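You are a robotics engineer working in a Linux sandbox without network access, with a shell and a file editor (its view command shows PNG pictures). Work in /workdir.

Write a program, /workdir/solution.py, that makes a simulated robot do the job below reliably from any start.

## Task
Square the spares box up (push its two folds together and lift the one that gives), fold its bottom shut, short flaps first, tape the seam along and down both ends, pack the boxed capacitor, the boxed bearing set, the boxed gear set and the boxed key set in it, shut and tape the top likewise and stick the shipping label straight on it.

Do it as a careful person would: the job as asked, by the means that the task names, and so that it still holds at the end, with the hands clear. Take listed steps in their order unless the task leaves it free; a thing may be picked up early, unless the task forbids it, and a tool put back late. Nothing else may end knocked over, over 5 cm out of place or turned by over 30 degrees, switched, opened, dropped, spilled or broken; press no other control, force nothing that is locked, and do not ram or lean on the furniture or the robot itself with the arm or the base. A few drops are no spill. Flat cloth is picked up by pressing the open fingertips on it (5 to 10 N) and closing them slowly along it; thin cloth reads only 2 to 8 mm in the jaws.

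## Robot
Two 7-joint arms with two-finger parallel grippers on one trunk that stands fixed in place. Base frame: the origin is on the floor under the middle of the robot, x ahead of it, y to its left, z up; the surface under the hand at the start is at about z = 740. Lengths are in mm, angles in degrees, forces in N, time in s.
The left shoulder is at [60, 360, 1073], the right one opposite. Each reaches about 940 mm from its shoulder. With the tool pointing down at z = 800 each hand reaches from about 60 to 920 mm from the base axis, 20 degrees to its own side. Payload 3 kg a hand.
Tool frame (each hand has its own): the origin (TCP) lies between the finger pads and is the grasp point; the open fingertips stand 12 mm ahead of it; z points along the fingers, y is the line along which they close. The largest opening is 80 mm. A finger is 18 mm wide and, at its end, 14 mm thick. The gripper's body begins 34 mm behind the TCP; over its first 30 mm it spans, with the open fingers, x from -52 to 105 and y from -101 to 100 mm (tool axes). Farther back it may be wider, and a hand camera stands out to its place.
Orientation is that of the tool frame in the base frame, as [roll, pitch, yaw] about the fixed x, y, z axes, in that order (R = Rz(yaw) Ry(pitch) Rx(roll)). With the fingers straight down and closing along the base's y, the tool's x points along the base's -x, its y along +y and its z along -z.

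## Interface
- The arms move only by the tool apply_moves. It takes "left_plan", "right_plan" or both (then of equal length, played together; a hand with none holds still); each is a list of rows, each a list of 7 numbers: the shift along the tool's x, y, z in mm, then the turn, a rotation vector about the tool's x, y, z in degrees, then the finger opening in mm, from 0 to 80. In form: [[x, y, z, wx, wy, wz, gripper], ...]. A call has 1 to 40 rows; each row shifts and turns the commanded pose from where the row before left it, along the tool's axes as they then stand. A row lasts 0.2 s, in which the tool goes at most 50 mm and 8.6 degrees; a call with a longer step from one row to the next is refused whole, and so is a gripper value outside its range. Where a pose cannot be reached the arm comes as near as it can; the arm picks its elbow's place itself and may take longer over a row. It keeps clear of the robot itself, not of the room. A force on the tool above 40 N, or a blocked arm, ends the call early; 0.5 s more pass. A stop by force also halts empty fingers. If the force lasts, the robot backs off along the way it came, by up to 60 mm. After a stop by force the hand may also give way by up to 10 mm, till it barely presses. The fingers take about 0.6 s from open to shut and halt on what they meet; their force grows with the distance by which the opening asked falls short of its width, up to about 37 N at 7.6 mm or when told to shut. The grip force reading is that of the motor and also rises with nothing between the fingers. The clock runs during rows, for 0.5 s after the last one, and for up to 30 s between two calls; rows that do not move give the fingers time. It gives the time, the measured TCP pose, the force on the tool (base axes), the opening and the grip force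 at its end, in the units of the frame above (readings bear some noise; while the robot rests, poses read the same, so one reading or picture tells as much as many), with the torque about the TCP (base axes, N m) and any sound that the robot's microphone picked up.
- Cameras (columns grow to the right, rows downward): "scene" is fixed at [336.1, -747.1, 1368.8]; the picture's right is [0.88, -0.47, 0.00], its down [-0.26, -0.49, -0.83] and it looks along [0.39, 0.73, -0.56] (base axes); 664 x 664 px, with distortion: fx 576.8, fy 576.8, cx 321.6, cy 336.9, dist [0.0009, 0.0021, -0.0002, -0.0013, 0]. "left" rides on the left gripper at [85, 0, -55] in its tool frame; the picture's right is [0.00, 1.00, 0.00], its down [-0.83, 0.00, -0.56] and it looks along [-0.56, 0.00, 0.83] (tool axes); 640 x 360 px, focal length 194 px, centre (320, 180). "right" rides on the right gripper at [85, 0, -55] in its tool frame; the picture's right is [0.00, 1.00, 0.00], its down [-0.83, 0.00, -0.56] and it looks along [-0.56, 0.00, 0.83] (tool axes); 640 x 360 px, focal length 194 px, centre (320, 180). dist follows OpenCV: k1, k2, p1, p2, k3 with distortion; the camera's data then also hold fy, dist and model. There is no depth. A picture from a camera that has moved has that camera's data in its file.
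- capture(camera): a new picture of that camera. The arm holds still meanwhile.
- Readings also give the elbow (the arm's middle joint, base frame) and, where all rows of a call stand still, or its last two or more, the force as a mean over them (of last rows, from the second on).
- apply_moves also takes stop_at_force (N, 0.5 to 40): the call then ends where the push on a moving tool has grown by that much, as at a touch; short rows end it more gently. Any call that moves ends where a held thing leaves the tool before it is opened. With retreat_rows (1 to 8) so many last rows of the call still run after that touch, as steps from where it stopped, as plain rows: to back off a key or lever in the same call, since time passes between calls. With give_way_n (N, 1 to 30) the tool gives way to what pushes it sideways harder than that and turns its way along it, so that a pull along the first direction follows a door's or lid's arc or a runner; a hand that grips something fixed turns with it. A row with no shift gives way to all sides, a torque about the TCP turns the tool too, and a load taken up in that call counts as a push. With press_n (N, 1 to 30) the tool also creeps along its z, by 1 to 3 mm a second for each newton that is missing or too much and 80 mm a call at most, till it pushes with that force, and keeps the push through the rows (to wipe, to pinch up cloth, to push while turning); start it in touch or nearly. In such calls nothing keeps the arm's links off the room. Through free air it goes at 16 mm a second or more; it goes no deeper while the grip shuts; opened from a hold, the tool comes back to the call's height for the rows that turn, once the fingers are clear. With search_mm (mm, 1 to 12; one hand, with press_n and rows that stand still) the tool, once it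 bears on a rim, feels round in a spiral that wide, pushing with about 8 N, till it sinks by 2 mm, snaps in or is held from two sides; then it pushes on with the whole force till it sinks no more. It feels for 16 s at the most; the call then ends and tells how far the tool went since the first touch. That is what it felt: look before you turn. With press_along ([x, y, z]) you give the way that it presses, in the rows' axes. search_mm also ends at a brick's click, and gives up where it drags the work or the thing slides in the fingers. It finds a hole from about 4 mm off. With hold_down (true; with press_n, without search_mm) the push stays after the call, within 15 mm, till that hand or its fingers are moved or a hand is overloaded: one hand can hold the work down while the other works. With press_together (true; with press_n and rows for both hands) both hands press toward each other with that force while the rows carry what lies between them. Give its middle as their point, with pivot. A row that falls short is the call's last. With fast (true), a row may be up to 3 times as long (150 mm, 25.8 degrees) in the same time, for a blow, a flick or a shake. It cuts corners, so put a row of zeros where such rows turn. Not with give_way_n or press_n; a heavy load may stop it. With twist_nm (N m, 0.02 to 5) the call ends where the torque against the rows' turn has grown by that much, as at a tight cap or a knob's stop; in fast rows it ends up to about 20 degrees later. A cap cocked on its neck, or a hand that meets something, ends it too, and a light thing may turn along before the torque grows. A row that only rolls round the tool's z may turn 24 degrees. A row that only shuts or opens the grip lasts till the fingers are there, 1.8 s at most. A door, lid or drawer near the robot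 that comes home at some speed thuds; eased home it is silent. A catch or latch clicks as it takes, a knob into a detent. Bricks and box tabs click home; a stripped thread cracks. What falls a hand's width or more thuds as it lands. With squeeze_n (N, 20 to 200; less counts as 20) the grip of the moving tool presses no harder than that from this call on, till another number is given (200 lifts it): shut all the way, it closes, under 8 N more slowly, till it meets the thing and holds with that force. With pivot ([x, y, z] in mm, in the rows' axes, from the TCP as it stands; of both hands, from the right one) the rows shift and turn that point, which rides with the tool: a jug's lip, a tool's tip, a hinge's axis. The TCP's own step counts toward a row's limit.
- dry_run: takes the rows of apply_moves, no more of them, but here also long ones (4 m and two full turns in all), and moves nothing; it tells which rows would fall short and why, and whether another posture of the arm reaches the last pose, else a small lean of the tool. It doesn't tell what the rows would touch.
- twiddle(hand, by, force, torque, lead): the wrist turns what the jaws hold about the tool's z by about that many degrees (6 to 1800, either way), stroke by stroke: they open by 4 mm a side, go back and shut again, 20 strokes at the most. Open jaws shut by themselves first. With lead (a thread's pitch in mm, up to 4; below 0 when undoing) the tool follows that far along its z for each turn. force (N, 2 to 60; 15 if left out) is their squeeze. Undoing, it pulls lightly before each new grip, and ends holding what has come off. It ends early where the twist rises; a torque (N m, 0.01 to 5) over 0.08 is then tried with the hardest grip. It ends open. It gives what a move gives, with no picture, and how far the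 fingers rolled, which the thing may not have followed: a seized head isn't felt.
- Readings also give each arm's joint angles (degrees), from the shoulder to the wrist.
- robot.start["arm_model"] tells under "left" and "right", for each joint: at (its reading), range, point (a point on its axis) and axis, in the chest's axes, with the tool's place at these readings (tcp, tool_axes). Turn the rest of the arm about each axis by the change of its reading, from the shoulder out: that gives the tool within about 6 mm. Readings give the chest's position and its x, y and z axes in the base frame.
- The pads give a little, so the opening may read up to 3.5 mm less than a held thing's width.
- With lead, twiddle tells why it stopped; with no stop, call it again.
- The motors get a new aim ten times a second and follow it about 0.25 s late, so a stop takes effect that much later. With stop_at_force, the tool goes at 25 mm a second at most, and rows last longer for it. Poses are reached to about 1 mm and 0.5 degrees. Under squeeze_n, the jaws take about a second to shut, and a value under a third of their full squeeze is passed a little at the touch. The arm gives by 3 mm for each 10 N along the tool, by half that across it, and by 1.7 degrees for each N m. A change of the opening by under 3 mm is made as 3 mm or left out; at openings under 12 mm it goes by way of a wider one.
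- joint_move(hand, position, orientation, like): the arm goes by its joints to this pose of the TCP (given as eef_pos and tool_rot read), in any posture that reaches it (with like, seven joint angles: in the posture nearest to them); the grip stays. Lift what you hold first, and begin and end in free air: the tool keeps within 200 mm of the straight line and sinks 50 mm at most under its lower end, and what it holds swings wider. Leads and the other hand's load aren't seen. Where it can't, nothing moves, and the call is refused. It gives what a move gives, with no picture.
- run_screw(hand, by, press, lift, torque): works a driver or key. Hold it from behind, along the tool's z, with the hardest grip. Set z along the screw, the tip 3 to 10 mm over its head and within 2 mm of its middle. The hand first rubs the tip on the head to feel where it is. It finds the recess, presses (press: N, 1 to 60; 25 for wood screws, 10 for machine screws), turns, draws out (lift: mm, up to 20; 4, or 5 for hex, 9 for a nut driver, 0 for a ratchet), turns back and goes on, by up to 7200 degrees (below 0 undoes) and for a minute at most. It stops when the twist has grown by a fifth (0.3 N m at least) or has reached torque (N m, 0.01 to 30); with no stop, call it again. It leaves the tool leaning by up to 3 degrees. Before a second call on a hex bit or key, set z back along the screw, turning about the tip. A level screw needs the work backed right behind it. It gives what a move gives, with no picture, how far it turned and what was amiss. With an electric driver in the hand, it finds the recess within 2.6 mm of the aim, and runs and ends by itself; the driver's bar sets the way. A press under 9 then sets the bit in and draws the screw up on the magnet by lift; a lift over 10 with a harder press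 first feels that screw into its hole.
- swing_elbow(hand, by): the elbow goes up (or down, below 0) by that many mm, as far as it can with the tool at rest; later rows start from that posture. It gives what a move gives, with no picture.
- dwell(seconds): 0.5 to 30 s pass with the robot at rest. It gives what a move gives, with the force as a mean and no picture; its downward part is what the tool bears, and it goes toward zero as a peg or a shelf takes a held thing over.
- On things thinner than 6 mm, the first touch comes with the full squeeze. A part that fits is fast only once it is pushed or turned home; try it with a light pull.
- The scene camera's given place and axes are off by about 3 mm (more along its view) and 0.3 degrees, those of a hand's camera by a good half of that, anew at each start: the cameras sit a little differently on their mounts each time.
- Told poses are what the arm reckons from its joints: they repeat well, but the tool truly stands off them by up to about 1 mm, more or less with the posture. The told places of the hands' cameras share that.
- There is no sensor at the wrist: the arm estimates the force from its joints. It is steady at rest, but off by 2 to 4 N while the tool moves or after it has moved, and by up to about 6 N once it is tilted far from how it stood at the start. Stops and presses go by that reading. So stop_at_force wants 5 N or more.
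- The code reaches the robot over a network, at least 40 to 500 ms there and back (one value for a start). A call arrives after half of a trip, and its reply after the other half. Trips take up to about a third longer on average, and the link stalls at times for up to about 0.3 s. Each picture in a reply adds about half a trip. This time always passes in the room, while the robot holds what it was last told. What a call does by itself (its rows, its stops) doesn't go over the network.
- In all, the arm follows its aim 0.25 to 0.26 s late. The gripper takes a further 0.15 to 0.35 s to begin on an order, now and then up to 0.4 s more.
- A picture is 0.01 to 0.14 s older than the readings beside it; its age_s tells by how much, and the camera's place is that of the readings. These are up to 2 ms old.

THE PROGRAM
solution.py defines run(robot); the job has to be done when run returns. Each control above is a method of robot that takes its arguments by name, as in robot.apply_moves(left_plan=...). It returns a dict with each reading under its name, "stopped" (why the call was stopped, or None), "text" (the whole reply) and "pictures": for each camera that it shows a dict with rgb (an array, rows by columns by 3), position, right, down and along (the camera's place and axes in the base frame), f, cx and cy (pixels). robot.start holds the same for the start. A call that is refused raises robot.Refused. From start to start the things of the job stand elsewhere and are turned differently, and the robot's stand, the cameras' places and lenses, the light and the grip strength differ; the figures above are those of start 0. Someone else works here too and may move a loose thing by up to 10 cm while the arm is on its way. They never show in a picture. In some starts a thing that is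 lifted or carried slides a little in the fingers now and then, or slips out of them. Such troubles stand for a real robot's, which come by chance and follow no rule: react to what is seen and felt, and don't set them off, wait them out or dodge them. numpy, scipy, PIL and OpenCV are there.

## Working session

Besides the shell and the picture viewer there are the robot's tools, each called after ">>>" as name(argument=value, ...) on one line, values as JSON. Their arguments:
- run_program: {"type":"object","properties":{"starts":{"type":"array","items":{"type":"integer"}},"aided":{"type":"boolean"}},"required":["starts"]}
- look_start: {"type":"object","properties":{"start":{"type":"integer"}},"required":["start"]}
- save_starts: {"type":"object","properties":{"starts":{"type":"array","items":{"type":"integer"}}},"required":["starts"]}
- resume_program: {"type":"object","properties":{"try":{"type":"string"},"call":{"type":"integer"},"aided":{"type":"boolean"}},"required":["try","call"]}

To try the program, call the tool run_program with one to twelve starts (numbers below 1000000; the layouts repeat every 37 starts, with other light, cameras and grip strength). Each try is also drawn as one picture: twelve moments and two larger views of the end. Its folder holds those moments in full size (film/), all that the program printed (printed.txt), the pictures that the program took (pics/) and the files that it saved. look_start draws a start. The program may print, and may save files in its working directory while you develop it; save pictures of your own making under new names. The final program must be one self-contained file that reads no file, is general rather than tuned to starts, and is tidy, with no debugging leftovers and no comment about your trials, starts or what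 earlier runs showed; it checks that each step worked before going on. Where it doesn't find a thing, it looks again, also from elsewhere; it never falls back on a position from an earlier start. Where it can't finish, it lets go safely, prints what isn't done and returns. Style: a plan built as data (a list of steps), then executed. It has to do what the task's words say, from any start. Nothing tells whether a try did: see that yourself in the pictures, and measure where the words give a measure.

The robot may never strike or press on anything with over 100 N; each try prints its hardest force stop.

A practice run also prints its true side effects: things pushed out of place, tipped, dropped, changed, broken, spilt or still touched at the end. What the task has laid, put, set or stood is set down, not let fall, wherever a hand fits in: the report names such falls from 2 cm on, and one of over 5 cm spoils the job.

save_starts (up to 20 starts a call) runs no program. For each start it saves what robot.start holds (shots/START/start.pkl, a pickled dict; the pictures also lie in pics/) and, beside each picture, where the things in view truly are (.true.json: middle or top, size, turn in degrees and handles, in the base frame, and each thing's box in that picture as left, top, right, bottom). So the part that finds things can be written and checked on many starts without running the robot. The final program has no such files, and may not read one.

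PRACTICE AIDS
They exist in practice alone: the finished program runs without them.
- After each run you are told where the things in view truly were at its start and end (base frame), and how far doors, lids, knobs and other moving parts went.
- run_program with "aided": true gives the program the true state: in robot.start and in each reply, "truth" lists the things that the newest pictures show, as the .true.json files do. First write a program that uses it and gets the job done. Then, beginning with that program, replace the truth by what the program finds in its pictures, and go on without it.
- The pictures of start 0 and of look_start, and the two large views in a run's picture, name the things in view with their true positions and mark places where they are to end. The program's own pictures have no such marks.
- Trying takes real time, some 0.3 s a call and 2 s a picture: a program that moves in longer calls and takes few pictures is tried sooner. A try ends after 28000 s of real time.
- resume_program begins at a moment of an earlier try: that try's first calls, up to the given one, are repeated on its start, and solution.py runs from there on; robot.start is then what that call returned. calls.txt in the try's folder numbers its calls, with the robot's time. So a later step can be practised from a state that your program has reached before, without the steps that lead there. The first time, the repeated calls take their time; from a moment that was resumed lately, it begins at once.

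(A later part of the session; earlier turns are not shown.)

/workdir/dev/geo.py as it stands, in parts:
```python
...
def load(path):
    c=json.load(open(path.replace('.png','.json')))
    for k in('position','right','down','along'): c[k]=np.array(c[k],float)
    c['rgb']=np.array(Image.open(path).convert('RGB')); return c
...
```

>>> run_program(starts=[176,13,152,41,56,83,173,145], aided=true)

```text
start 176: the program ran to its end; ended at 1028 s after 455 calls; force stops 1, the hardest at 40 N; side effects: none; picture: runs/093_start176/film.png
truly, at the start (base frame, mm): spares box middle [691.0, -70.0, 742.0], turned -111.0 degrees; boxed capacitor middle [748.0, 340.0, 767.0], turned -94.0 degrees; spares box inside top [650.0, -53.0, 818.0], turned -111.0 degrees; boxed bearing set middle [741.0, 238.0, 766.0], turned -88.0 degrees; boxed gear set middle [853.0, 337.0, 769.0], turned -99.0 degrees; boxed key set middle [856.0, 234.0, 765.0], turned -82.0 degrees; shipping label middle [901.0, -241.0, 815.0], turned -69.0 degrees; spares box back wall middle [637.0, -209.0, 751.0], turned to 178.0 degrees (shut 90.0, open 0.0); spares box back bottom flap middle [554.0, -177.0, 751.0], turned to 0.0 degrees (shut 90.0, open 0.0); spares box back top flap middle [719.0, -241.0, 751.0], turned to 0.0 degrees (shut 90.0, open 0.0); spares box front bottom flap middle [608.0, -37.0, 742.0], turned to 0.0 degrees (shut 90.0, open 0.0); spares box left wall middle [704.0, -37.0, 748.0], turned to 2.0 degrees (shut 90.0, open 0.0); spares box front top flap middle [774.0, -102.0, 742.0], turned to 0.0 degrees (shut 90.0, open 0.0); spares box left bottom flap middle [625.0, -6.0, 748.0], turned to 0.0 degrees (shut 90.0, open 0.0); spares box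 left top flap middle [783.0, -68.0, 748.0], turned to 0.0 degrees (shut 90.0, open 0.0); red tape gun middle [774.0, -458.0, 769.0], turned 17.0 degrees
truly, at the end (base frame, mm): spares box middle [612.0, -81.0, 792.0], turned -179.0 degrees; shipping label middle [611.0, -35.0, 845.0], turned -89.0 degrees; spares box front top flap middle [612.0, -43.0, 843.0], turned to 90.0 degrees (shut 90.0, open 0.0); spares box back top flap middle [609.0, 35.0, 843.0], turned to 90.2 degrees (shut 90.0, open 0.0); spares box right top flap middle [537.0, -6.0, 839.0], turned to 89.9 degrees (shut 90.0, open 0.0); spares box left top flap middle [684.0, -2.0, 839.0], turned to 89.9 degrees (shut 90.0, open 0.0); spares box back wall middle [608.0, 73.0, 792.0], turned to 90.3 degrees (shut 90.0, open 0.0); spares box right wall middle [499.0, -6.0, 792.0], turned to 89.7 degrees (shut 90.0, open 0.0); spares box left wall middle [722.0, -1.0, 792.0], turned to 89.7 degrees (shut 90.0, open 0.0); spares box back bottom flap middle [609.0, 35.0, 742.0], turned to 90.0 degrees (shut 90.0, open 0.0)
truly, parts that move: spares box back wall turns from 90 (shut) to 0 (open) degrees: 178 at the start, 45 to 178 on the way, 90.3 at the end; spares box back bottom flap turns from 90 (shut) to 0 (open) degrees: 0 at the start, -7.7 to 90.3 on the way, 90 at the end; spares box back top flap turns from 90 (shut) to 0 (open) degrees: 0 at the start, -60.4 to 90.3 on the way, 90.2 at the end; spares box front bottom flap turns from 90 (shut) to 0 (open) degrees: 0 at the start, -1.3 to 90.3 on the way, 90 at the end; spares box left wall turns from 90 (shut) to 0 (open) degrees: 2 at the start, 2 to 135 on the way, 89.7 at the end; spares box front top flap turns from 90 (shut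) to 0 (open) degrees: 0 at the start, -60.6 to 90.3 on the way, 90 at the end; spares box left bottom flap turns from 90 (shut) to 0 (open) degrees: 0 at the start, -1.9 to 114.4 on the way, 89.7 at the end; spares box left top flap turns from 90 (shut) to 0 (open) degrees: 0 at the start, 0 to 114.9 on the way, 89.9 at the end
peel the label off: the right hand stopped (stopped in row 3 (right hand): the force on the tool passed its limit at 40 N (the readings are from after the stop); the commanded pose is now the measured one)
end 24@434 stick the labe t1027 e[ 0.3 1.9 -0.1] [91 90 83 78]/89.7 [90 90 90 90]

start 13: the program ran to its end; ended at 1003 s after 458 calls; force stops 0; side effects: none; picture: runs/093_start13/film.png
truly, at the start (base frame, mm): spares box middle [525.0, -120.0, 742.0], turned -90.0 degrees; boxed capacitor middle [696.0, 230.0, 767.0], turned 147.0 degrees; spares box inside top [480.0, -120.0, 818.0], turned -90.0 degrees; boxed bearing set middle [610.0, 286.0, 766.0], turned 152.0 degrees; boxed gear set middle [641.0, 141.0, 769.0], turned 142.0 degrees; boxed key set middle [551.0, 188.0, 765.0], turned 159.0 degrees; shipping label middle [749.0, -345.0, 815.0], turned -90.0 degrees; spares box back wall middle [525.0, -270.0, 751.0], turned to 178.0 degrees (shut 90.0, open 0.0); spares box right wall middle [525.0, -305.0, 744.0], turned to 2.0 degrees (shut 90.0, open 0.0); spares box back top flap middle [614.0, -270.0, 751.0], turned to 0.0 degrees (shut 90.0, open 0.0); spares box right top flap middle [610.0, -305.0, 744.0], turned to -0.0 degrees (shut 90.0, open 0.0); spares box back bottom flap middle [436.0, -270.0, 751.0], turned to 0.0 degrees (shut 90.0, open 0.0); spares box right bottom flap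 middle [440.0, -305.0, 744.0], turned to -0.0 degrees (shut 90.0, open 0.0); red tape gun middle [536.0, -489.0, 769.0], turned 0.0 degrees; label feeder middle [775.0, -345.0, 777.0], turned -90.0 degrees; spares box front top flap middle [614.0, -120.0, 742.0], turned to 0.0 degrees (shut 90.0, open 0.0)
truly, at the end (base frame, mm): spares box middle [575.0, -127.0, 866.0], turned -16.0 degrees; boxed capacitor middle [696.0, 230.0, 767.0], turned 147.0 degrees; spares box inside top [596.0, -54.0, 911.0], turned -16.0 degrees; boxed bearing set middle [610.0, 286.0, 766.0], turned 152.0 degrees; boxed gear set middle [641.0, 141.0, 769.0], turned 142.0 degrees; boxed key set middle [551.0, 188.0, 765.0], turned 159.0 degrees; shipping label middle [749.0, -345.0, 815.0], turned -90.0 degrees; spares box left bottom flap middle [526.0, -33.0, 913.0], turned to 89.9 degrees (shut 90.0, open 0.0); spares box left wall middle [490.0, -22.0, 866.0], turned to 89.5 degrees (shut 90.0, open 0.0); spares box back bottom flap middle [608.0, -17.0, 917.0], turned to 90.2 degrees (shut 90.0, open 0.0); spares box front bottom flap middle [585.0, -91.0, 917.0], turned to 90.0 degrees (shut 90.0, open 0.0); spares box back wall middle [619.0, 20.0, 866.0], turned to 90.5 degrees (shut 90.0, open 0.0); spares box left top flap middle [490.0, -22.0, 782.0], turned to 0.0 degrees (shut 90.0, open 0.0); spares box front top flap middle [575.0, -127.0, 778.0], turned to 1.2 degrees (shut 90.0, open 0.0); red tape gun middle [546.0, -500.0, 769.0], turned 0.0 degrees; spares box right top flap middle [704.0, -85.0, 782.0], turned to 0.0 degrees (shut 90.0, open 0.0)
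truly, parts that move: spares box back wall turns from 90 (shut) to 0 (open) degrees: 178 at the start, 45.9 to 178 on the way, 90.5 at the end; spares box right wall turns from 90 (shut) to 0 (open) degrees: 2 at the start, 2 to 134.1 on the way, 89.5 at the end; spares box back top flap turns from 90 (shut) to 0 (open) degrees: 0 at the start, 0 to 4.4 on the way, 0.7 at the end; spares box right top flap turns from 90 (shut) to 0 (open) degrees: -0 at the start, -0 to -0 on the way, 0 at the end; spares box back bottom flap turns from 90 (shut) to 0 (open) degrees: 0 at the start, -6.7 to 90.3 on the way, 90.2 at the end; spares box right bottom flap turns from 90 (shut) to 0 (open) degrees: -0 at the start, -0.5 to 114.7 on the way, 89.9 at the end; spares box front top flap turns from 90 (shut) to 0 (open) degrees: 0 at the start, 0 to 6.2 on the way, 1.2 at the end; spares box front bottom flap turns from 90 (shut) to 0 (open) degrees: 0 at the start, -0.6 to 90.3 on the way, 90 at the end
tape the bottom: the right hand stopped (out of reach)
tape the bottom: the right hand stopped (out of reach)
tape the bottom: the right hand stopped (out of reach)
tape the bottom: the right hand stopped (out of reach)
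tape the bottom: the right hand stopped (out of reach)
FAILED 8@91 tape the botto t1000 e[ 1.6 2.3 -1.6] [91 90 85 90]/89.5 [90 90 90 90]

start 152: the program ran to its end; ended at 1362 s after 599 calls; force stops 0; side effects: boxed key set was let fall 2 cm into its place; picture: runs/093_start152/film.png
truly, at the start (base frame, mm): spares box middle [537.0, 22.0, 742.0], turned -87.0 degrees; boxed capacitor middle [654.0, 286.0, 767.0], turned 37.0 degrees; spares box inside top [492.0, 19.0, 818.0], turned -87.0 degrees; boxed bearing set middle [736.0, 347.0, 766.0], turned 42.0 degrees; boxed gear set middle [589.0, 368.0, 769.0], turned 32.0 degrees; boxed key set middle [665.0, 437.0, 765.0], turned 48.0 degrees; shipping label middle [817.0, -300.0, 815.0], turned -72.0 degrees; spares box back top flap middle [633.0, -123.0, 751.0], turned to 0.0 degrees (shut 90.0, open 0.0); spares box right top flap middle [631.0, -159.0, 744.0], turned to -0.0 degrees (shut 90.0, open 0.0); spares box back wall middle [545.0, -128.0, 751.0], turned to 178.0 degrees (shut 90.0, open 0.0); spares box right wall middle [547.0, -163.0, 744.0], turned to 2.0 degrees (shut 90.0, open 0.0); label feeder middle [842.0, -292.0, 777.0], turned -72.0 degrees; picking board middle [658.0, 360.0, 746.0], turned 40.0 degrees; spares box front top flap middle [626.0, 26.0, 742.0], turned to 0.0 degrees (shut 90.0, open 0.0); spares box back bottom flap middle [456.0, -133.0, 751.0], turned to 0.0 degrees (shut 90.0, open 0.0); spares box right bottom flap middle [462.0, -168.0, 744.0], turned to -0.0 degrees (shut 90.0, open 0.0)
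truly, at the end (base frame, mm): spares box middle [592.0, -16.0, 792.0], turned -179.0 degrees; shipping label middle [592.0, 31.0, 845.0], turned -89.0 degrees; spares box back top flap middle [587.0, 99.0, 843.0], turned to 90.1 degrees (shut 90.0, open 0.0); spares box front top flap middle [591.0, 22.0, 843.0], turned to 90.2 degrees (shut 90.0, open 0.0); spares box right top flap middle [516.0, 60.0, 839.0], turned to 89.9 degrees (shut 90.0, open 0.0); spares box left top flap middle [663.0, 61.0, 839.0], turned to 89.9 degrees (shut 90.0, open 0.0); spares box back wall middle [587.0, 138.0, 792.0], turned to 91.2 degrees (shut 90.0, open 0.0); spares box right wall middle [477.0, 59.0, 792.0], turned to 88.8 degrees (shut 90.0, open 0.0); spares box left wall middle [701.0, 62.0, 792.0], turned to 88.8 degrees (shut 90.0, open 0.0); picking board middle [658.0, 360.0, 746.0], turned 40.0 degrees
truly, parts that move: spares box back top flap turns from 90 (shut) to 0 (open) degrees: 0 at the start, -60.5 to 90.2 on the way, 90.1 at the end; spares box right top flap turns from 90 (shut) to 0 (open) degrees: -0 at the start, -1.3 to 114.6 on the way, 89.9 at the end; spares box back wall turns from 90 (shut) to 0 (open) degrees: 178 at the start, 46.2 to 178 on the way, 91.2 at the end; spares box right wall turns from 90 (shut) to 0 (open) degrees: 2 at the start, 2 to 133.8 on the way, 88.8 at the end; spares box front top flap turns from 90 (shut) to 0 (open) degrees: 0 at the start, -59.9 to 90.3 on the way, 90.2 at the end; spares box back bottom flap turns from 90 (shut) to 0 (open) degrees: 0 at the start, -8.6 to 90.3 on the way, 90 at the end; spares box right bottom flap turns from 90 (shut) to 0 (open) degrees: -0 at the start, -1.6 to 115.1 on the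 way, 89.7 at the end; spares box left bottom flap turns from 90 (shut) to 0 (open) degrees: 0 at the start, -2.4 to 114.6 on the way, 89.7 at the end
pack the bearing set: the left hand stopped (stopped in row 4 (left hand): the held thing left the tool; the commanded pose is now the measured one)
tape the top: the right hand stopped (stopped in row 26 (right hand): the held thing left the tool; the commanded pose is now the measured one)
tape the top: a hand met the box instead of going astride it
end 24@578 stick the labe t1361 e[-1.  1.1 -0.2] [91 90 77 81]/88.8 [90 90 90 90]

start 41: the program ran to its end; ended at 1080 s after 477 calls; force stops 1, the hardest at 40 N; side effects: boxed key set was let fall 2 cm into its place; picture: runs/093_start41/film.png
truly, at the start (base frame, mm): spares box middle [537.0, 22.0, 742.0], turned -87.0 degrees; boxed capacitor middle [654.0, 286.0, 767.0], turned 37.0 degrees; spares box inside top [492.0, 19.0, 818.0], turned -87.0 degrees; boxed bearing set middle [736.0, 347.0, 766.0], turned 42.0 degrees; boxed gear set middle [589.0, 368.0, 769.0], turned 32.0 degrees; boxed key set middle [665.0, 437.0, 765.0], turned 48.0 degrees; shipping label middle [817.0, -300.0, 815.0], turned -72.0 degrees; picking board middle [658.0, 360.0, 746.0], turned 40.0 degrees; spares box back top flap middle [633.0, -123.0, 751.0], turned to 0.0 degrees (shut 90.0, open 0.0); spares box back wall middle [545.0, -128.0, 751.0], turned to 178.0 degrees (shut 90.0, open 0.0); spares box right top flap middle [631.0, -159.0, 744.0], turned to -0.0 degrees (shut 90.0, open 0.0); spares box right wall middle [547.0, -163.0, 744.0], turned to 2.0 degrees (shut 90.0, open 0.0); spares box front top flap middle [626.0, 26.0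, 742.0], turned to 0.0 degrees (shut 90.0, open 0.0); spares box back bottom flap middle [456.0, -133.0, 751.0], turned to 0.0 degrees (shut 90.0, open 0.0); spares box left top flap middle [620.0, 61.0, 748.0], turned to 0.0 degrees (shut 90.0, open 0.0); spares box right bottom flap middle [462.0, -168.0, 744.0], turned to -0.0 degrees (shut 90.0, open 0.0)
truly, at the end (base frame, mm): spares box middle [590.0, -29.0, 792.0], turned 177.0 degrees; shipping label middle [593.0, 10.0, 845.0], turned -93.0 degrees; spares box front top flap middle [592.0, 9.0, 843.0], turned to 90.3 degrees (shut 90.0, open 0.0); spares box back top flap middle [595.0, 86.0, 843.0], turned to 90.2 degrees (shut 90.0, open 0.0); spares box right top flap middle [520.0, 51.0, 839.0], turned to 90.0 degrees (shut 90.0, open 0.0); spares box left top flap middle [667.0, 44.0, 839.0], turned to 90.0 degrees (shut 90.0, open 0.0); spares box back wall middle [597.0, 124.0, 792.0], turned to 90.0 degrees (shut 90.0, open 0.0); spares box right wall middle [482.0, 53.0, 792.0], turned to 90.0 degrees (shut 90.0, open 0.0); spares box left wall middle [705.0, 43.0, 792.0], turned to 90.0 degrees (shut 90.0, open 0.0); picking board middle [658.0, 360.0, 746.0], turned 40.0 degrees
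truly, parts that move: spares box back top flap turns from 90 (shut) to 0 (open) degrees: 0 at the start, -61 to 90.3 on the way, 90.2 at the end; spares box back wall turns from 90 (shut) to 0 (open) degrees: 178 at the start, 45 to 178 on the way, 90 at the end; spares box right top flap turns from 90 (shut) to 0 (open) degrees: -0 at the start, -0 to 115.3 on the way, 90 at the end; spares box right wall turns from 90 (shut) to 0 (open) degrees: 2 at the start, 2 to 135 on the way, 90 at the end; spares box front top flap turns from 90 (shut) to 0 (open) degrees: 0 at the start, -60.8 to 90.3 on the way, 90.3 at the end; spares box back bottom flap turns from 90 (shut) to 0 (open) degrees: 0 at the start, -3.5 to 90.2 on the way, 90 at the end; spares box left top flap turns from 90 (shut) to 0 (open) degrees: 0 at the start, -0.1 to 114.5 on the way, 90 at the end; spares box right bottom flap turns from 90 (shut) to 0 (open) degrees: -0 at the start, -0.4 to 114.9 on the way, 89.7 at the end
end 24@456 stick the labe t1080 e[-2.2 0.3 -0. ] [90 90 83 83]/90.0 [90 90 90 90]

start 56: the program ran to its end; ended at 999 s after 447 calls; force stops 0; side effects: none; picture: runs/093_start56/film.png
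truly, at the start (base frame, mm): spares box middle [604.0, -53.0, 742.0], turned -108.0 degrees; boxed capacitor middle [739.0, 405.0, 767.0], turned 145.0 degrees; spares box inside top [562.0, -39.0, 818.0], turned -108.0 degrees; boxed bearing set middle [656.0, 464.0, 766.0], turned 150.0 degrees; boxed gear set middle [681.0, 318.0, 769.0], turned 140.0 degrees; boxed key set middle [593.0, 368.0, 765.0], turned 156.0 degrees; shipping label middle [837.0, -269.0, 815.0], turned -90.0 degrees; picking board middle [668.0, 386.0, 746.0], turned 148.0 degrees; spares box back wall middle [558.0, -196.0, 751.0], turned to 178.0 degrees (shut 90.0, open 0.0); spares box back top flap middle [643.0, -223.0, 751.0], turned to 0.0 degrees (shut 90.0, open 0.0); spares box right wall middle [548.0, -229.0, 744.0], turned to 2.0 degrees (shut 90.0, open 0.0); spares box right top flap middle [629.0, -255.0, 744.0], turned to -0.0 degrees (shut 90.0, open 0.0); spares box front top flap middle [689.0, -80.0, 742.0], turned to 0.0 degrees (shut 90.0, open 0.0); spares box back bottom flap middle [474.0, -169.0, 751.0], turned to 0.0 degrees (shut 90.0, open 0.0); spares box left wall middle [615.0, -19.0, 748.0], turned to 2.0 degrees (shut 90.0, open 0.0); spares box left top flap middle [696.0, -45.0, 748.0], turned to 0.0 degrees (shut 90.0, open 0.0)
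truly, at the end (base frame, mm): spares box middle [596.0, -26.0, 792.0], turned -178.0 degrees; shipping label middle [590.0, 20.0, 845.0], turned -88.0 degrees; spares box front top flap middle [594.0, 12.0, 843.0], turned to 90.1 degrees (shut 90.0, open 0.0); spares box back top flap middle [591.0, 89.0, 843.0], turned to 90.1 degrees (shut 90.0, open 0.0); spares box right top flap middle [519.0, 48.0, 839.0], turned to 89.8 degrees (shut 90.0, open 0.0); spares box left top flap middle [666.0, 53.0, 839.0], turned to 89.8 degrees (shut 90.0, open 0.0); spares box back wall middle [589.0, 128.0, 792.0], turned to 90.3 degrees (shut 90.0, open 0.0); spares box right wall middle [481.0, 47.0, 792.0], turned to 89.7 degrees (shut 90.0, open 0.0); spares box left wall middle [704.0, 55.0, 792.0], turned to 89.7 degrees (shut 90.0, open 0.0); spares box front bottom flap middle [594.0, 12.0, 742.0], turned to 90.0 degrees (shut 90.0, open 0.0); picking board middle [668.0, 386.0, 746.0], turned 148.0 degrees
truly, parts that move: spares box back wall turns from 90 (shut) to 0 (open) degrees: 178 at the start, 45 to 178 on the way, 90.3 at the end; spares box back top flap turns from 90 (shut) to 0 (open) degrees: 0 at the start, -60.7 to 90.2 on the way, 90.1 at the end; spares box right wall turns from 90 (shut) to 0 (open) degrees: 2 at the start, 2 to 135 on the way, 89.7 at the end; spares box right top flap turns from 90 (shut) to 0 (open) degrees: -0 at the start, -1.5 to 114.7 on the way, 89.8 at the end; spares box front top flap turns from 90 (shut) to 0 (open) degrees: 0 at the start, -60.7 to 90.3 on the way, 90.1 at the end; spares box back bottom flap turns from 90 (shut) to 0 (open) degrees: 0 at the start, -6.2 to 90.3 on the way, 90 at the end; spares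 box left wall turns from 90 (shut) to 0 (open) degrees: 2 at the start, 2 to 135 on the way, 89.7 at the end; spares box left top flap turns from 90 (shut) to 0 (open) degrees: 0 at the start, 0 to 115.1 on the way, 89.8 at the end
end 24@425 stick the labe t999 e[-1.4 1.9 0.2] [90 90 83 80]/89.7 [90 90 90 90]

start 83: the program ran to its end; ended at 1012 s after 436 calls; force stops 0; side effects: none; picture: runs/093_start83/film.png
truly, at the start (base frame, mm): spares box middle [630.0, -75.0, 742.0], turned -87.0 degrees; boxed capacitor middle [834.0, 227.0, 767.0], turned 135.0 degrees; spares box inside top [585.0, -78.0, 818.0], turned -87.0 degrees; boxed bearing set middle [761.0, 299.0, 766.0], turned 141.0 degrees; boxed gear set middle [762.0, 150.0, 769.0], turned 131.0 degrees; boxed key set middle [683.0, 214.0, 765.0], turned 147.0 degrees; shipping label middle [853.0, -293.0, 815.0], turned -75.0 degrees; spares box back bottom flap middle [549.0, -230.0, 751.0], turned to 0.0 degrees (shut 90.0, open 0.0); spares box back wall middle [638.0, -225.0, 751.0], turned to 178.0 degrees (shut 90.0, open 0.0); spares box right bottom flap middle [555.0, -265.0, 744.0], turned to -0.0 degrees (shut 90.0, open 0.0); spares box right wall middle [640.0, -260.0, 744.0], turned to 2.0 degrees (shut 90.0, open 0.0); spares box back top flap middle [727.0, -220.0, 751.0], turned to 0.0 degrees (shut 90.0, open 0.0); spares box right top flap middle [725.0, -255.0, 744.0], turned to -0.0 degrees (shut 90.0, open 0.0); spares box front bottom flap middle [541.0, -80.0, 742.0], turned to 0.0 degrees (shut 90.0, open 0.0); spares box left bottom flap middle [543.0, -45.0, 748.0], turned to 0.0 degrees (shut 90.0, open 0.0); red tape gun middle [629.0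, -474.0, 769.0], turned 3.0 degrees
truly, at the end (base frame, mm): spares box middle [576.0, -134.0, 792.0], turned 174.0 degrees; shipping label middle [578.0, -89.0, 845.0], turned -97.0 degrees; spares box front top flap middle [580.0, -96.0, 843.0], turned to 90.1 degrees (shut 90.0, open 0.0); spares box back top flap middle [589.0, -19.0, 843.0], turned to 90.0 degrees (shut 90.0, open 0.0); spares box right top flap middle [511.0, -49.0, 839.0], turned to 89.8 degrees (shut 90.0, open 0.0); spares box left top flap middle [658.0, -66.0, 839.0], turned to 89.8 degrees (shut 90.0, open 0.0); spares box back wall middle [593.0, 19.0, 792.0], turned to 90.2 degrees (shut 90.0, open 0.0); spares box right wall middle [473.0, -45.0, 792.0], turned to 89.8 degrees (shut 90.0, open 0.0); spares box left wall middle [696.0, -70.0, 792.0], turned to 89.8 degrees (shut 90.0, open 0.0); spares box front bottom flap middle [580.0, -96.0, 742.0], turned to 90.0 degrees (shut 90.0, open 0.0); picking board middle [760.0, 219.0, 746.0], turned 138.0 degrees
truly, parts that move: spares box back bottom flap turns from 90 (shut) to 0 (open) degrees: 0 at the start, -8.2 to 90.3 on the way, 90 at the end; spares box back wall turns from 90 (shut) to 0 (open) degrees: 178 at the start, 45.3 to 178 on the way, 90.2 at the end; spares box right bottom flap turns from 90 (shut) to 0 (open) degrees: -0 at the start, -3 to 115 on the way, 89.7 at the end; spares box right wall turns from 90 (shut) to 0 (open) degrees: 2 at the start, 2 to 134.7 on the way, 89.8 at the end; spares box back top flap turns from 90 (shut) to 0 (open) degrees: 0 at the start, -60.7 to 90.1 on the way, 90 at the end; spares box right top flap turns from 90 (shut) to 0 (open) degrees: -0 at the start, -0.8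 to 115.4 on the way, 89.8 at the end; spares box front bottom flap turns from 90 (shut) to 0 (open) degrees: 0 at the start, -0.5 to 90.3 on the way, 90 at the end; spares box left bottom flap turns from 90 (shut) to 0 (open) degrees: 0 at the start, -1.1 to 114.9 on the way, 89.7 at the end
end 24@415 stick the labe t1011 e[ 0.3 -2.1 -0.5] [90 90 80 81]/89.8 [90 90 90 90]

start 173: the program ran to its end; ended at 1119 s after 444 calls; force stops 0; side effects: none; picture: runs/093_start173/film.png
truly, at the start (base frame, mm): spares box middle [620.0, -88.0, 742.0], turned -39.0 degrees; boxed capacitor middle [678.0, 333.0, 767.0], turned 148.0 degrees; spares box inside top [592.0, -123.0, 818.0], turned -39.0 degrees; boxed bearing set middle [592.0, 387.0, 766.0], turned 153.0 degrees; boxed gear set middle [625.0, 242.0, 769.0], turned 143.0 degrees; boxed key set middle [534.0, 288.0, 765.0], turned 160.0 degrees; shipping label middle [854.0, -305.0, 815.0], turned -101.0 degrees; spares box left bottom flap middle [539.0, -132.0, 748.0], turned to 0.0 degrees (shut 90.0, open 0.0); spares box front bottom flap middle [564.0, -157.0, 742.0], turned to 0.0 degrees (shut 90.0, open 0.0); spares box left wall middle [593.0, -66.0, 748.0], turned to 2.0 degrees (shut 90.0, open 0.0); spares box back bottom flap middle [680.0, -252.0, 751.0], turned to 0.0 degrees (shut 90.0, open 0.0); spares box back wall middle [736.0, -183.0, 751.0], turned to 178.0 degrees (shut 90.0, open 0.0); spares box left top flap middle [646.0, 0.0, 748.0], turned to 0.0 degrees (shut 90.0, open 0.0); spares box front top flap middle [676.0, -20.0, 742.0], turned to 0.0 degrees (shut 90.0, open 0.0); picking board middle [608.0, 309.0, 746.0], turned 151.0 degrees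; spares box back top flap middle [792.0, -114.0, 751.0], turned to 0.0 degrees (shut 90.0, open 0.0)
truly, at the end (base frame, mm): spares box middle [595.0, -73.0, 792.0], turned 176.0 degrees; shipping label middle [595.0, -27.0, 845.0], turned -93.0 degrees; spares box back top flap middle [598.0, 42.0, 843.0], turned to 89.9 degrees (shut 90.0, open 0.0); spares box front top flap middle [598.0, -35.0, 843.0], turned to 89.7 degrees (shut 90.0, open 0.0); spares box right top flap middle [524.0, 9.0, 839.0], turned to 89.7 degrees (shut 90.0, open 0.0); spares box left top flap middle [671.0, -2.0, 839.0], turned to 89.7 degrees (shut 90.0, open 0.0); spares box back wall middle [601.0, 80.0, 792.0], turned to 91.7 degrees (shut 90.0, open 0.0); spares box right wall middle [486.0, 11.0, 792.0], turned to 88.3 degrees (shut 90.0, open 0.0); spares box left wall middle [710.0, -3.0, 792.0], turned to 88.3 degrees (shut 90.0, open 0.0); picking board middle [608.0, 309.0, 746.0], turned 151.0 degrees
truly, parts that move: spares box left bottom flap turns from 90 (shut) to 0 (open) degrees: 0 at the start, -2.9 to 114.8 on the way, 89.7 at the end; spares box front bottom flap turns from 90 (shut) to 0 (open) degrees: 0 at the start, -0.5 to 90.3 on the way, 90 at the end; spares box left wall turns from 90 (shut) to 0 (open) degrees: 2 at the start, 2 to 133.8 on the way, 88.3 at the end; spares box back bottom flap turns from 90 (shut) to 0 (open) degrees: 0 at the start, -9 to 90.1 on the way, 90 at the end; spares box back wall turns from 90 (shut) to 0 (open) degrees: 178 at the start, 46.2 to 178 on the way, 91.7 at the end; spares box left top flap turns from 90 (shut) to 0 (open) degrees: 0 at the start, -0.6 to 115.1 on the way, 89.7 at the end; spares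 box front top flap turns from 90 (shut) to 0 (open) degrees: 0 at the start, -60.9 to 90.3 on the way, 89.7 at the end; spares box back top flap turns from 90 (shut) to 0 (open) degrees: 0 at the start, -61.2 to 90 on the way, 89.9 at the end
end 24@423 stick the labe t1118 e[0.7 1.3 0.3] [91 90 84 82]/88.3 [90 90 90 90]

start 145: the program ran to its end; ended at 1072 s after 466 calls; force stops 0; side effects: none; picture: runs/093_start145/film.png
truly, at the start (base frame, mm): spares box middle [564.0, -92.0, 742.0], turned -104.0 degrees; boxed capacitor middle [683.0, 147.0, 767.0], turned 25.0 degrees; spares box inside top [520.0, -81.0, 818.0], turned -104.0 degrees; boxed bearing set middle [776.0, 190.0, 766.0], turned 30.0 degrees; boxed gear set middle [636.0, 240.0, 769.0], turned 20.0 degrees; boxed key set middle [724.0, 292.0, 765.0], turned 37.0 degrees; shipping label middle [819.0, -366.0, 815.0], turned -55.0 degrees; picking board middle [702.0, 219.0, 746.0], turned 28.0 degrees; spares box back top flap middle [613.0, -259.0, 751.0], turned to 0.0 degrees (shut 90.0, open 0.0); spares box back wall middle [527.0, -237.0, 751.0], turned to 178.0 degrees (shut 90.0, open 0.0); spares box right top flap middle [601.0, -292.0, 744.0], turned to -0.0 degrees (shut 90.0, open 0.0); spares box right wall middle [518.0, -271.0, 744.0], turned to 2.0 degrees (shut 90.0, open 0.0); spares box front top flap middle [650.0, -114.0, 742.0], turned to 0.0 degrees (shut 90.0, open 0.0); spares box back bottom flap middle [441.0, -215.0, 751.0], turned to 0.0 degrees (shut 90.0, open 0.0); spares box left top flap middle [655.0, -79.0, 748.0], turned to 0.0 degrees (shut 90.0, open 0.0); spares box right bottom flap middle [436.0, -250.0, 744.0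], turned to -0.0 degrees (shut 90.0, open 0.0)
truly, at the end (base frame, mm): spares box middle [596.0, -142.0, 792.0], turned 174.0 degrees; shipping label middle [602.0, -99.0, 845.0], turned -96.0 degrees; spares box back top flap middle [604.0, -27.0, 843.0], turned to 90.2 degrees (shut 90.0, open 0.0); spares box front top flap middle [599.0, -104.0, 843.0], turned to 90.3 degrees (shut 90.0, open 0.0); spares box right top flap middle [528.0, -58.0, 839.0], turned to 90.0 degrees (shut 90.0, open 0.0); spares box left top flap middle [675.0, -74.0, 839.0], turned to 90.0 degrees (shut 90.0, open 0.0); spares box back wall middle [608.0, 11.0, 792.0], turned to 91.4 degrees (shut 90.0, open 0.0); spares box right wall middle [490.0, -55.0, 792.0], turned to 88.6 degrees (shut 90.0, open 0.0); spares box left wall middle [713.0, -77.0, 792.0], turned to 88.6 degrees (shut 90.0, open 0.0); picking board middle [702.0, 219.0, 746.0], turned 28.0 degrees
truly, parts that move: spares box back top flap turns from 90 (shut) to 0 (open) degrees: 0 at the start, -61.5 to 90.3 on the way, 90.2 at the end; spares box back wall turns from 90 (shut) to 0 (open) degrees: 178 at the start, 46.7 to 178 on the way, 91.4 at the end; spares box right top flap turns from 90 (shut) to 0 (open) degrees: -0 at the start, -0.3 to 115.6 on the way, 90 at the end; spares box right wall turns from 90 (shut) to 0 (open) degrees: 2 at the start, 2 to 133.3 on the way, 88.6 at the end; spares box front top flap turns from 90 (shut) to 0 (open) degrees: 0 at the start, -61.1 to 90.3 on the way, 90.3 at the end; spares box back bottom flap turns from 90 (shut) to 0 (open) degrees: 0 at the start, -10 to 90.3 on the way, 90 at the end; spares box left top flap turns from 90 (shut) to 0 (open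) degrees: 0 at the start, -0.7 to 114.4 on the way, 90 at the end; spares box right bottom flap turns from 90 (shut) to 0 (open) degrees: -0 at the start, -3.2 to 114.6 on the way, 89.7 at the end
pack the bearing set: the hand missed the bearing set
end 24@445 stick the labe t1072 e[-0.8 -0.5 0.3] [91 90 77 81]/88.6 [90 90 90 90]
```

```bash
cd /workdir && ls runs | tail -10 && cat runs/093_start13/steps.txt && awk '/^== 8/,/^== 9/' runs/093_start13/log.txt | grep -v "^      fit" | sed -E 's/\| l \[[^|]*\|/|/' | cut -c1-330 | head -100 | tail -62; python3 -c "
import pickle; b=pickle.load(open('runs/093_start13/state_8.pkl','rb'))['bench']; print(b)"
```

```text
091_start177
092_start176
093_start13
093_start145
093_start152
093_start173
093_start176
093_start41
093_start56
093_start83
0@0 find the thing t2 
1@3 push the box o t58 
2@26 stand it botto t82 e[0.8 3.4 0.5] [74 1 1 1]/75.4 [0 0 0 0]
3@37 square it t104 e[1.8 3.1 0.2] [90 1 0 1]/91.2 [-2 0 0 0]
4@47 fold the short t142 e[2.4 2. 0. ] [88 51 0 2]/89.3 [68 69 0 0]
5@58 turn the box l t163 e[ 1.6 3.5 -1.8] [91 51 -1 2]/89.5 [68 69 0 0]
6@68 fold the first t189 e[ 1.8 3.8 -2.1] [91 81 42 4]/90.1 [86 86 44 1]
7@80 fold the secon t216 e[ 1.3 2.8 -1.3] [91 81 48 50]/89.7 [87 87 52 47]
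8@91 tape the botto t1000 e[ 1.6 2.3 -1.6] [91 90 85 90]/89.5 [90 90 90 90]
123 t284.9 apply_moves seam:1712<tape_seam:1748<outcome:2065 | r [ 706.7  -86.5 1092.1] F[4.1 0.9 2.4] w22.1
124 t287.1 apply_moves seam:1713<tape_seam:1748<outcome:2065 | r [ 706.4  -86.5 1092.1] F[4.5 1.1 1.9] w22.1
125 t289.4 apply_moves roll:1642<lay:1663<seam:1715 | r [ 682.   -79.4 1098.2] F[ 4.5  1.4 -0.3] w22.1
126 t292.3 apply_moves roll:1642<lay:1663<seam:1715 | r [ 641.4  -66.4 1103.5] F[5.7 3.2 2. ] w22.1
      >> heard: rip
127 t295.2 apply_moves roll:1642<lay:1663<seam:1715 | r [ 600.2  -53.5 1105. ] F[5.  1.  1.5] w22.0
      >> heard: rip
128 t298.2 apply_moves roll:1642<lay:1663<seam:1715 | r [ 560.   -40.9 1102.8] F[ 4.7  2.3 -0.6] w22.0
      >> heard: rip
129 t301.1 apply_moves roll:1642<lay:1663<seam:1715 | r [ 519.6  -27.7 1097.5] F[ 4.8  2.3 -1.2] w22.0
      >> heard: rip
130 t302.6 apply_moves roll:1642<lay:1663<seam:1715 | r [ 519.5  -27.9 1097.4] F[4.1 2.3 0.8] w22.0
131 t305.5 apply_moves roll:1642<lay:1663<seam:1715 | r [ 480.4  -15.8 1088.1] F[ 6.3  3.5 -0.2] w22.0
      >> heard: rip
132 t308.3 apply_moves roll:1642<lay:1663<seam:1715 | r [ 442.3   -3.2 1077.1] F[ 4.8  1.4 -1.9] w22.0
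      >> heard: rip
133 t309.8 apply_moves roll:1642<lay:1663<seam:1715 | r [ 441.9   -3.3 1076.8] F[ 4.9  1.7 -0.7] w22.0
134 t312.5 apply_moves roll:1642<lay:1663<seam:1715 | r [ 405.5    8.  1061.8] F[ 5.4  2.5 -2.6] w22.1
      >> heard: rip
135 t314.0 apply_moves roll:1642<lay:1663<seam:1715 | r [ 405.    8. 1061.] F[4.5 2.9 0.3] w22.1
136 t316.4 apply_moves roll:1642<lay:1663<seam:1715 | r [ 380.    15.8 1053.7] F[ 5.3  2.2 -0.9] w22.2
      >> heard: rip
137 t318.7 apply_moves roll:1642<near_end:1718<tape_seam:1748 | r [ 349.8   25.5 1060.1] F[ 2.4  1.4 -6.8] w22.0
138 t319.9 apply_moves roll:1642<hover:1649<near_end:1720 | r [ 346.1   26.9 1055.2] F[ 3.6  1.8 -6. ] w22.0
      >> right hand out of reach, approached as far as the arm can: row 2 (row 2: joint 5 at its end (1 is at the shoulder); short by 5.0 mm and 2.0 degrees)
139 t321.2 apply_moves withdraw:1733<tape_seam:1750<outcome:2065 | r [ 345.9   26.4 1126.3] F[ 3.9  4.  -8.6] w22.0
140 t323.5 apply_moves withdraw:1734<tape_seam:1750<outcome:2065 | r [ 347.    26.5 1126.1] F[ 3.   4.8 -7.4] w22.0
141 t327.0 apply_moves withdraw:1735<tape_seam:1750<outcome:2065 | r [ 564.4 -355.1 1060.8] F[ 3.3  2.4 -8.6] w22.0
      >> heard: snap
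142 t328.3 apply_moves grip:744<get_clear:2042<outcome:2070 | r [ 564.5 -354.7 1061. ] F[ 3.3  2.2 -8. ] w22.0
143 t329.4 apply_moves get_clear:2046<outcome:2070<attempt:2076 | r [ 564.3 -354.8 1060.6] F[ 4.2  2.5 -8.8] w22.0
144 t332.8 joint_move swing:766<travel:798<carry_back:927 | r [ 506.  -578.5 1139.9] F[ 2.7  0.4 -4.6] w22.0
145 t334.3 apply_moves cross:777<travel:799<carry_back:927 | r [ 505.8 -509.  1139.8] F[ 1.7 -1.1 -4.8] w22.0
146 t336.4 apply_moves put_back:919<carry_back:928<get_clear:2050 | r [ 507.  -509.1  917.7] F[ 0.9 -1.4 -3.4] w22.0
147 t338.5 apply_moves put_back:920<carry_back:928<get_clear:2050 | r [ 506.7 -509.5  793.5] F[-1.  -0.8  0.7] w22.0
148 t341.4 apply_moves put_back:921<carry_back:928<get_clear:2050 | r [ 507.4 -509.8  770.4] F[ 1.3 -0.5 -2.4] w22.0 STOP stopped in row 10 (right hand): the force on the tool changed by as much as was asked; the commanded pose now lies on the row's line, as far along as the tool got
      >> stopped in row 10 (right hand): the force on the tool changed by as much as was asked; the commanded pose now lies on the row's line, as far along as the tool got
149 t343.2 apply_moves grip:744<release:913<put_back:922 | r [ 506.5 -509.1  770.3] F[ 1.7 -0.7 -0.4] w52.0
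150 t344.9 apply_moves put_back:923<carry_back:928<get_clear:2050 | r [ 506.4 -507.5  838.1] F[ 3.  -2.  -0.1] w52.0
151 t349.2 apply_moves cross:777<travel:799<peer:818 | r [ 572.7 -173.6 1109.4] F[ 0.8 -2.5  0.4] w80.0
152 t349.2 capture look:692<peer:819<views_of:937 left
153 t349.2 capture look:692<peer:819<views_of:937 right
154 t353.6 apply_moves cross:777<travel:799<park:813 | r [ 470.6 -440.6 1101.6] F[-0.7 -1.5 -0.4] w80.0
155 t356.8 apply_moves cross:777<travel:799<peer:818 | r [ 470.4 -440.6 1101.7] F[ 1.  -0.4 -0.9] w80.0
156 t356.8 capture look:692<peer:819<is_taped:1763 left
157 t360.8 apply_moves cross:777<travel:799<peer:818 | r [ 470.1 -290.  1149.3] F[ 1.6 -0.3 -0.4] w80.0
158 t360.8 capture look:692<peer:819<views_from:933 left
159 t360.8 capture look:692<peer:819<views_from:933 right
160 t365.1 apply_moves cross:777<travel:799<peer:818 | r [ 416.2 -626.4 1091. ] F[1.5 0.4 0.1] w80.0
161 t365.1 capture look:692<peer:819<views_of:937 left
162 t365.1 capture look:692<peer:819<views_of:937 right
163 t370.8 apply_moves cross:777<travel:799<park:813 | r [ 416.  -626.1 1091.2] F[2.4 0.1 0.2] w80.0
164 t374.9 apply_moves cross:777<travel:799<peer:818 | r [ 571.4 -176.  1108. ] F[ 2.3 -1.   0.2] w80.0
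165 t374.9 capture look:692<peer:819<views_of:937 left
166 t374.9 capture look:692<peer:819<views_of:937 right
167 t378.8 apply_moves cross:777<travel:799<shut_flaps:1683 | r [ 469.5 -439.8 1101.7] F[ 2.2  0.4 -0.2] w80.0
168 t380.7 apply_moves shut_flaps:1684<tape_seam:1744<outcome:2065 | r [ 469.5 -440.1 1101.4] F[ 1.4  0.4 -0.1] w80.0
169 t382.0 apply_moves shut_flaps:1685<tape_seam:1744<outcome:2065 | r [ 469.5 -440.  1101.5] F[1.5 0.5 0. ] w80.0
170 t384.0 apply_moves shut_flaps:1686<tape_seam:1744<outcome:2065 | r [ 469.2 -440.  1101.6] F[1.6 0.5 0. ] w80.0
171 t388.1 apply_moves cross:777<travel:799<peer:818 | r [ 526.3 -508.   896.9] F[ 0.8 -1.1 -0.3] w80.0
172 t388.1 capture look:692<peer:819<see:962 right
173 t390.1 apply_moves take_gun:1482<tape_seam:1745<outcome:2065 | r [ 498.5 -512.   823.3] F[ 1.  -0.1  0.1] w56.0
{'edge': np.float64(335.0), 'places': {'flat box': ('Frame', np.float64(530.4731367864459), np.float64(-166.20378768509667), np.float64(-89.77055147127331)), 'picking board': ('Frame', np.float64(619.0), np.float64(206.0), np.float64(-30.640343110963105)), 'tape gun': ('Frame', np.float64(537.0), np.float64(-489.0), np.float64(0.5546195862728027)), 'label': ('Frame', np.float64(747.0), np.float64(-348.5), np.float64(0.0))}, 'box': ('Frame', np.float64(594.8815056965029), np.float64(-50.54820333634113), np.float64(-17.308528087823074)), 'stance': ('Stance', 0, 0), 'form': ('Form', np.float64(91.26560435130673), np.float64(80.76526619035434), np.float64(48.25614723268822), np.float64(49.83510970735141)), 'station': ('Frame', np.int64(590), -60, -15), 'gun_home': None, 'gun_leeway': 32.0, 'weakness': np.float64(1.0), 'loads': {}}
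```

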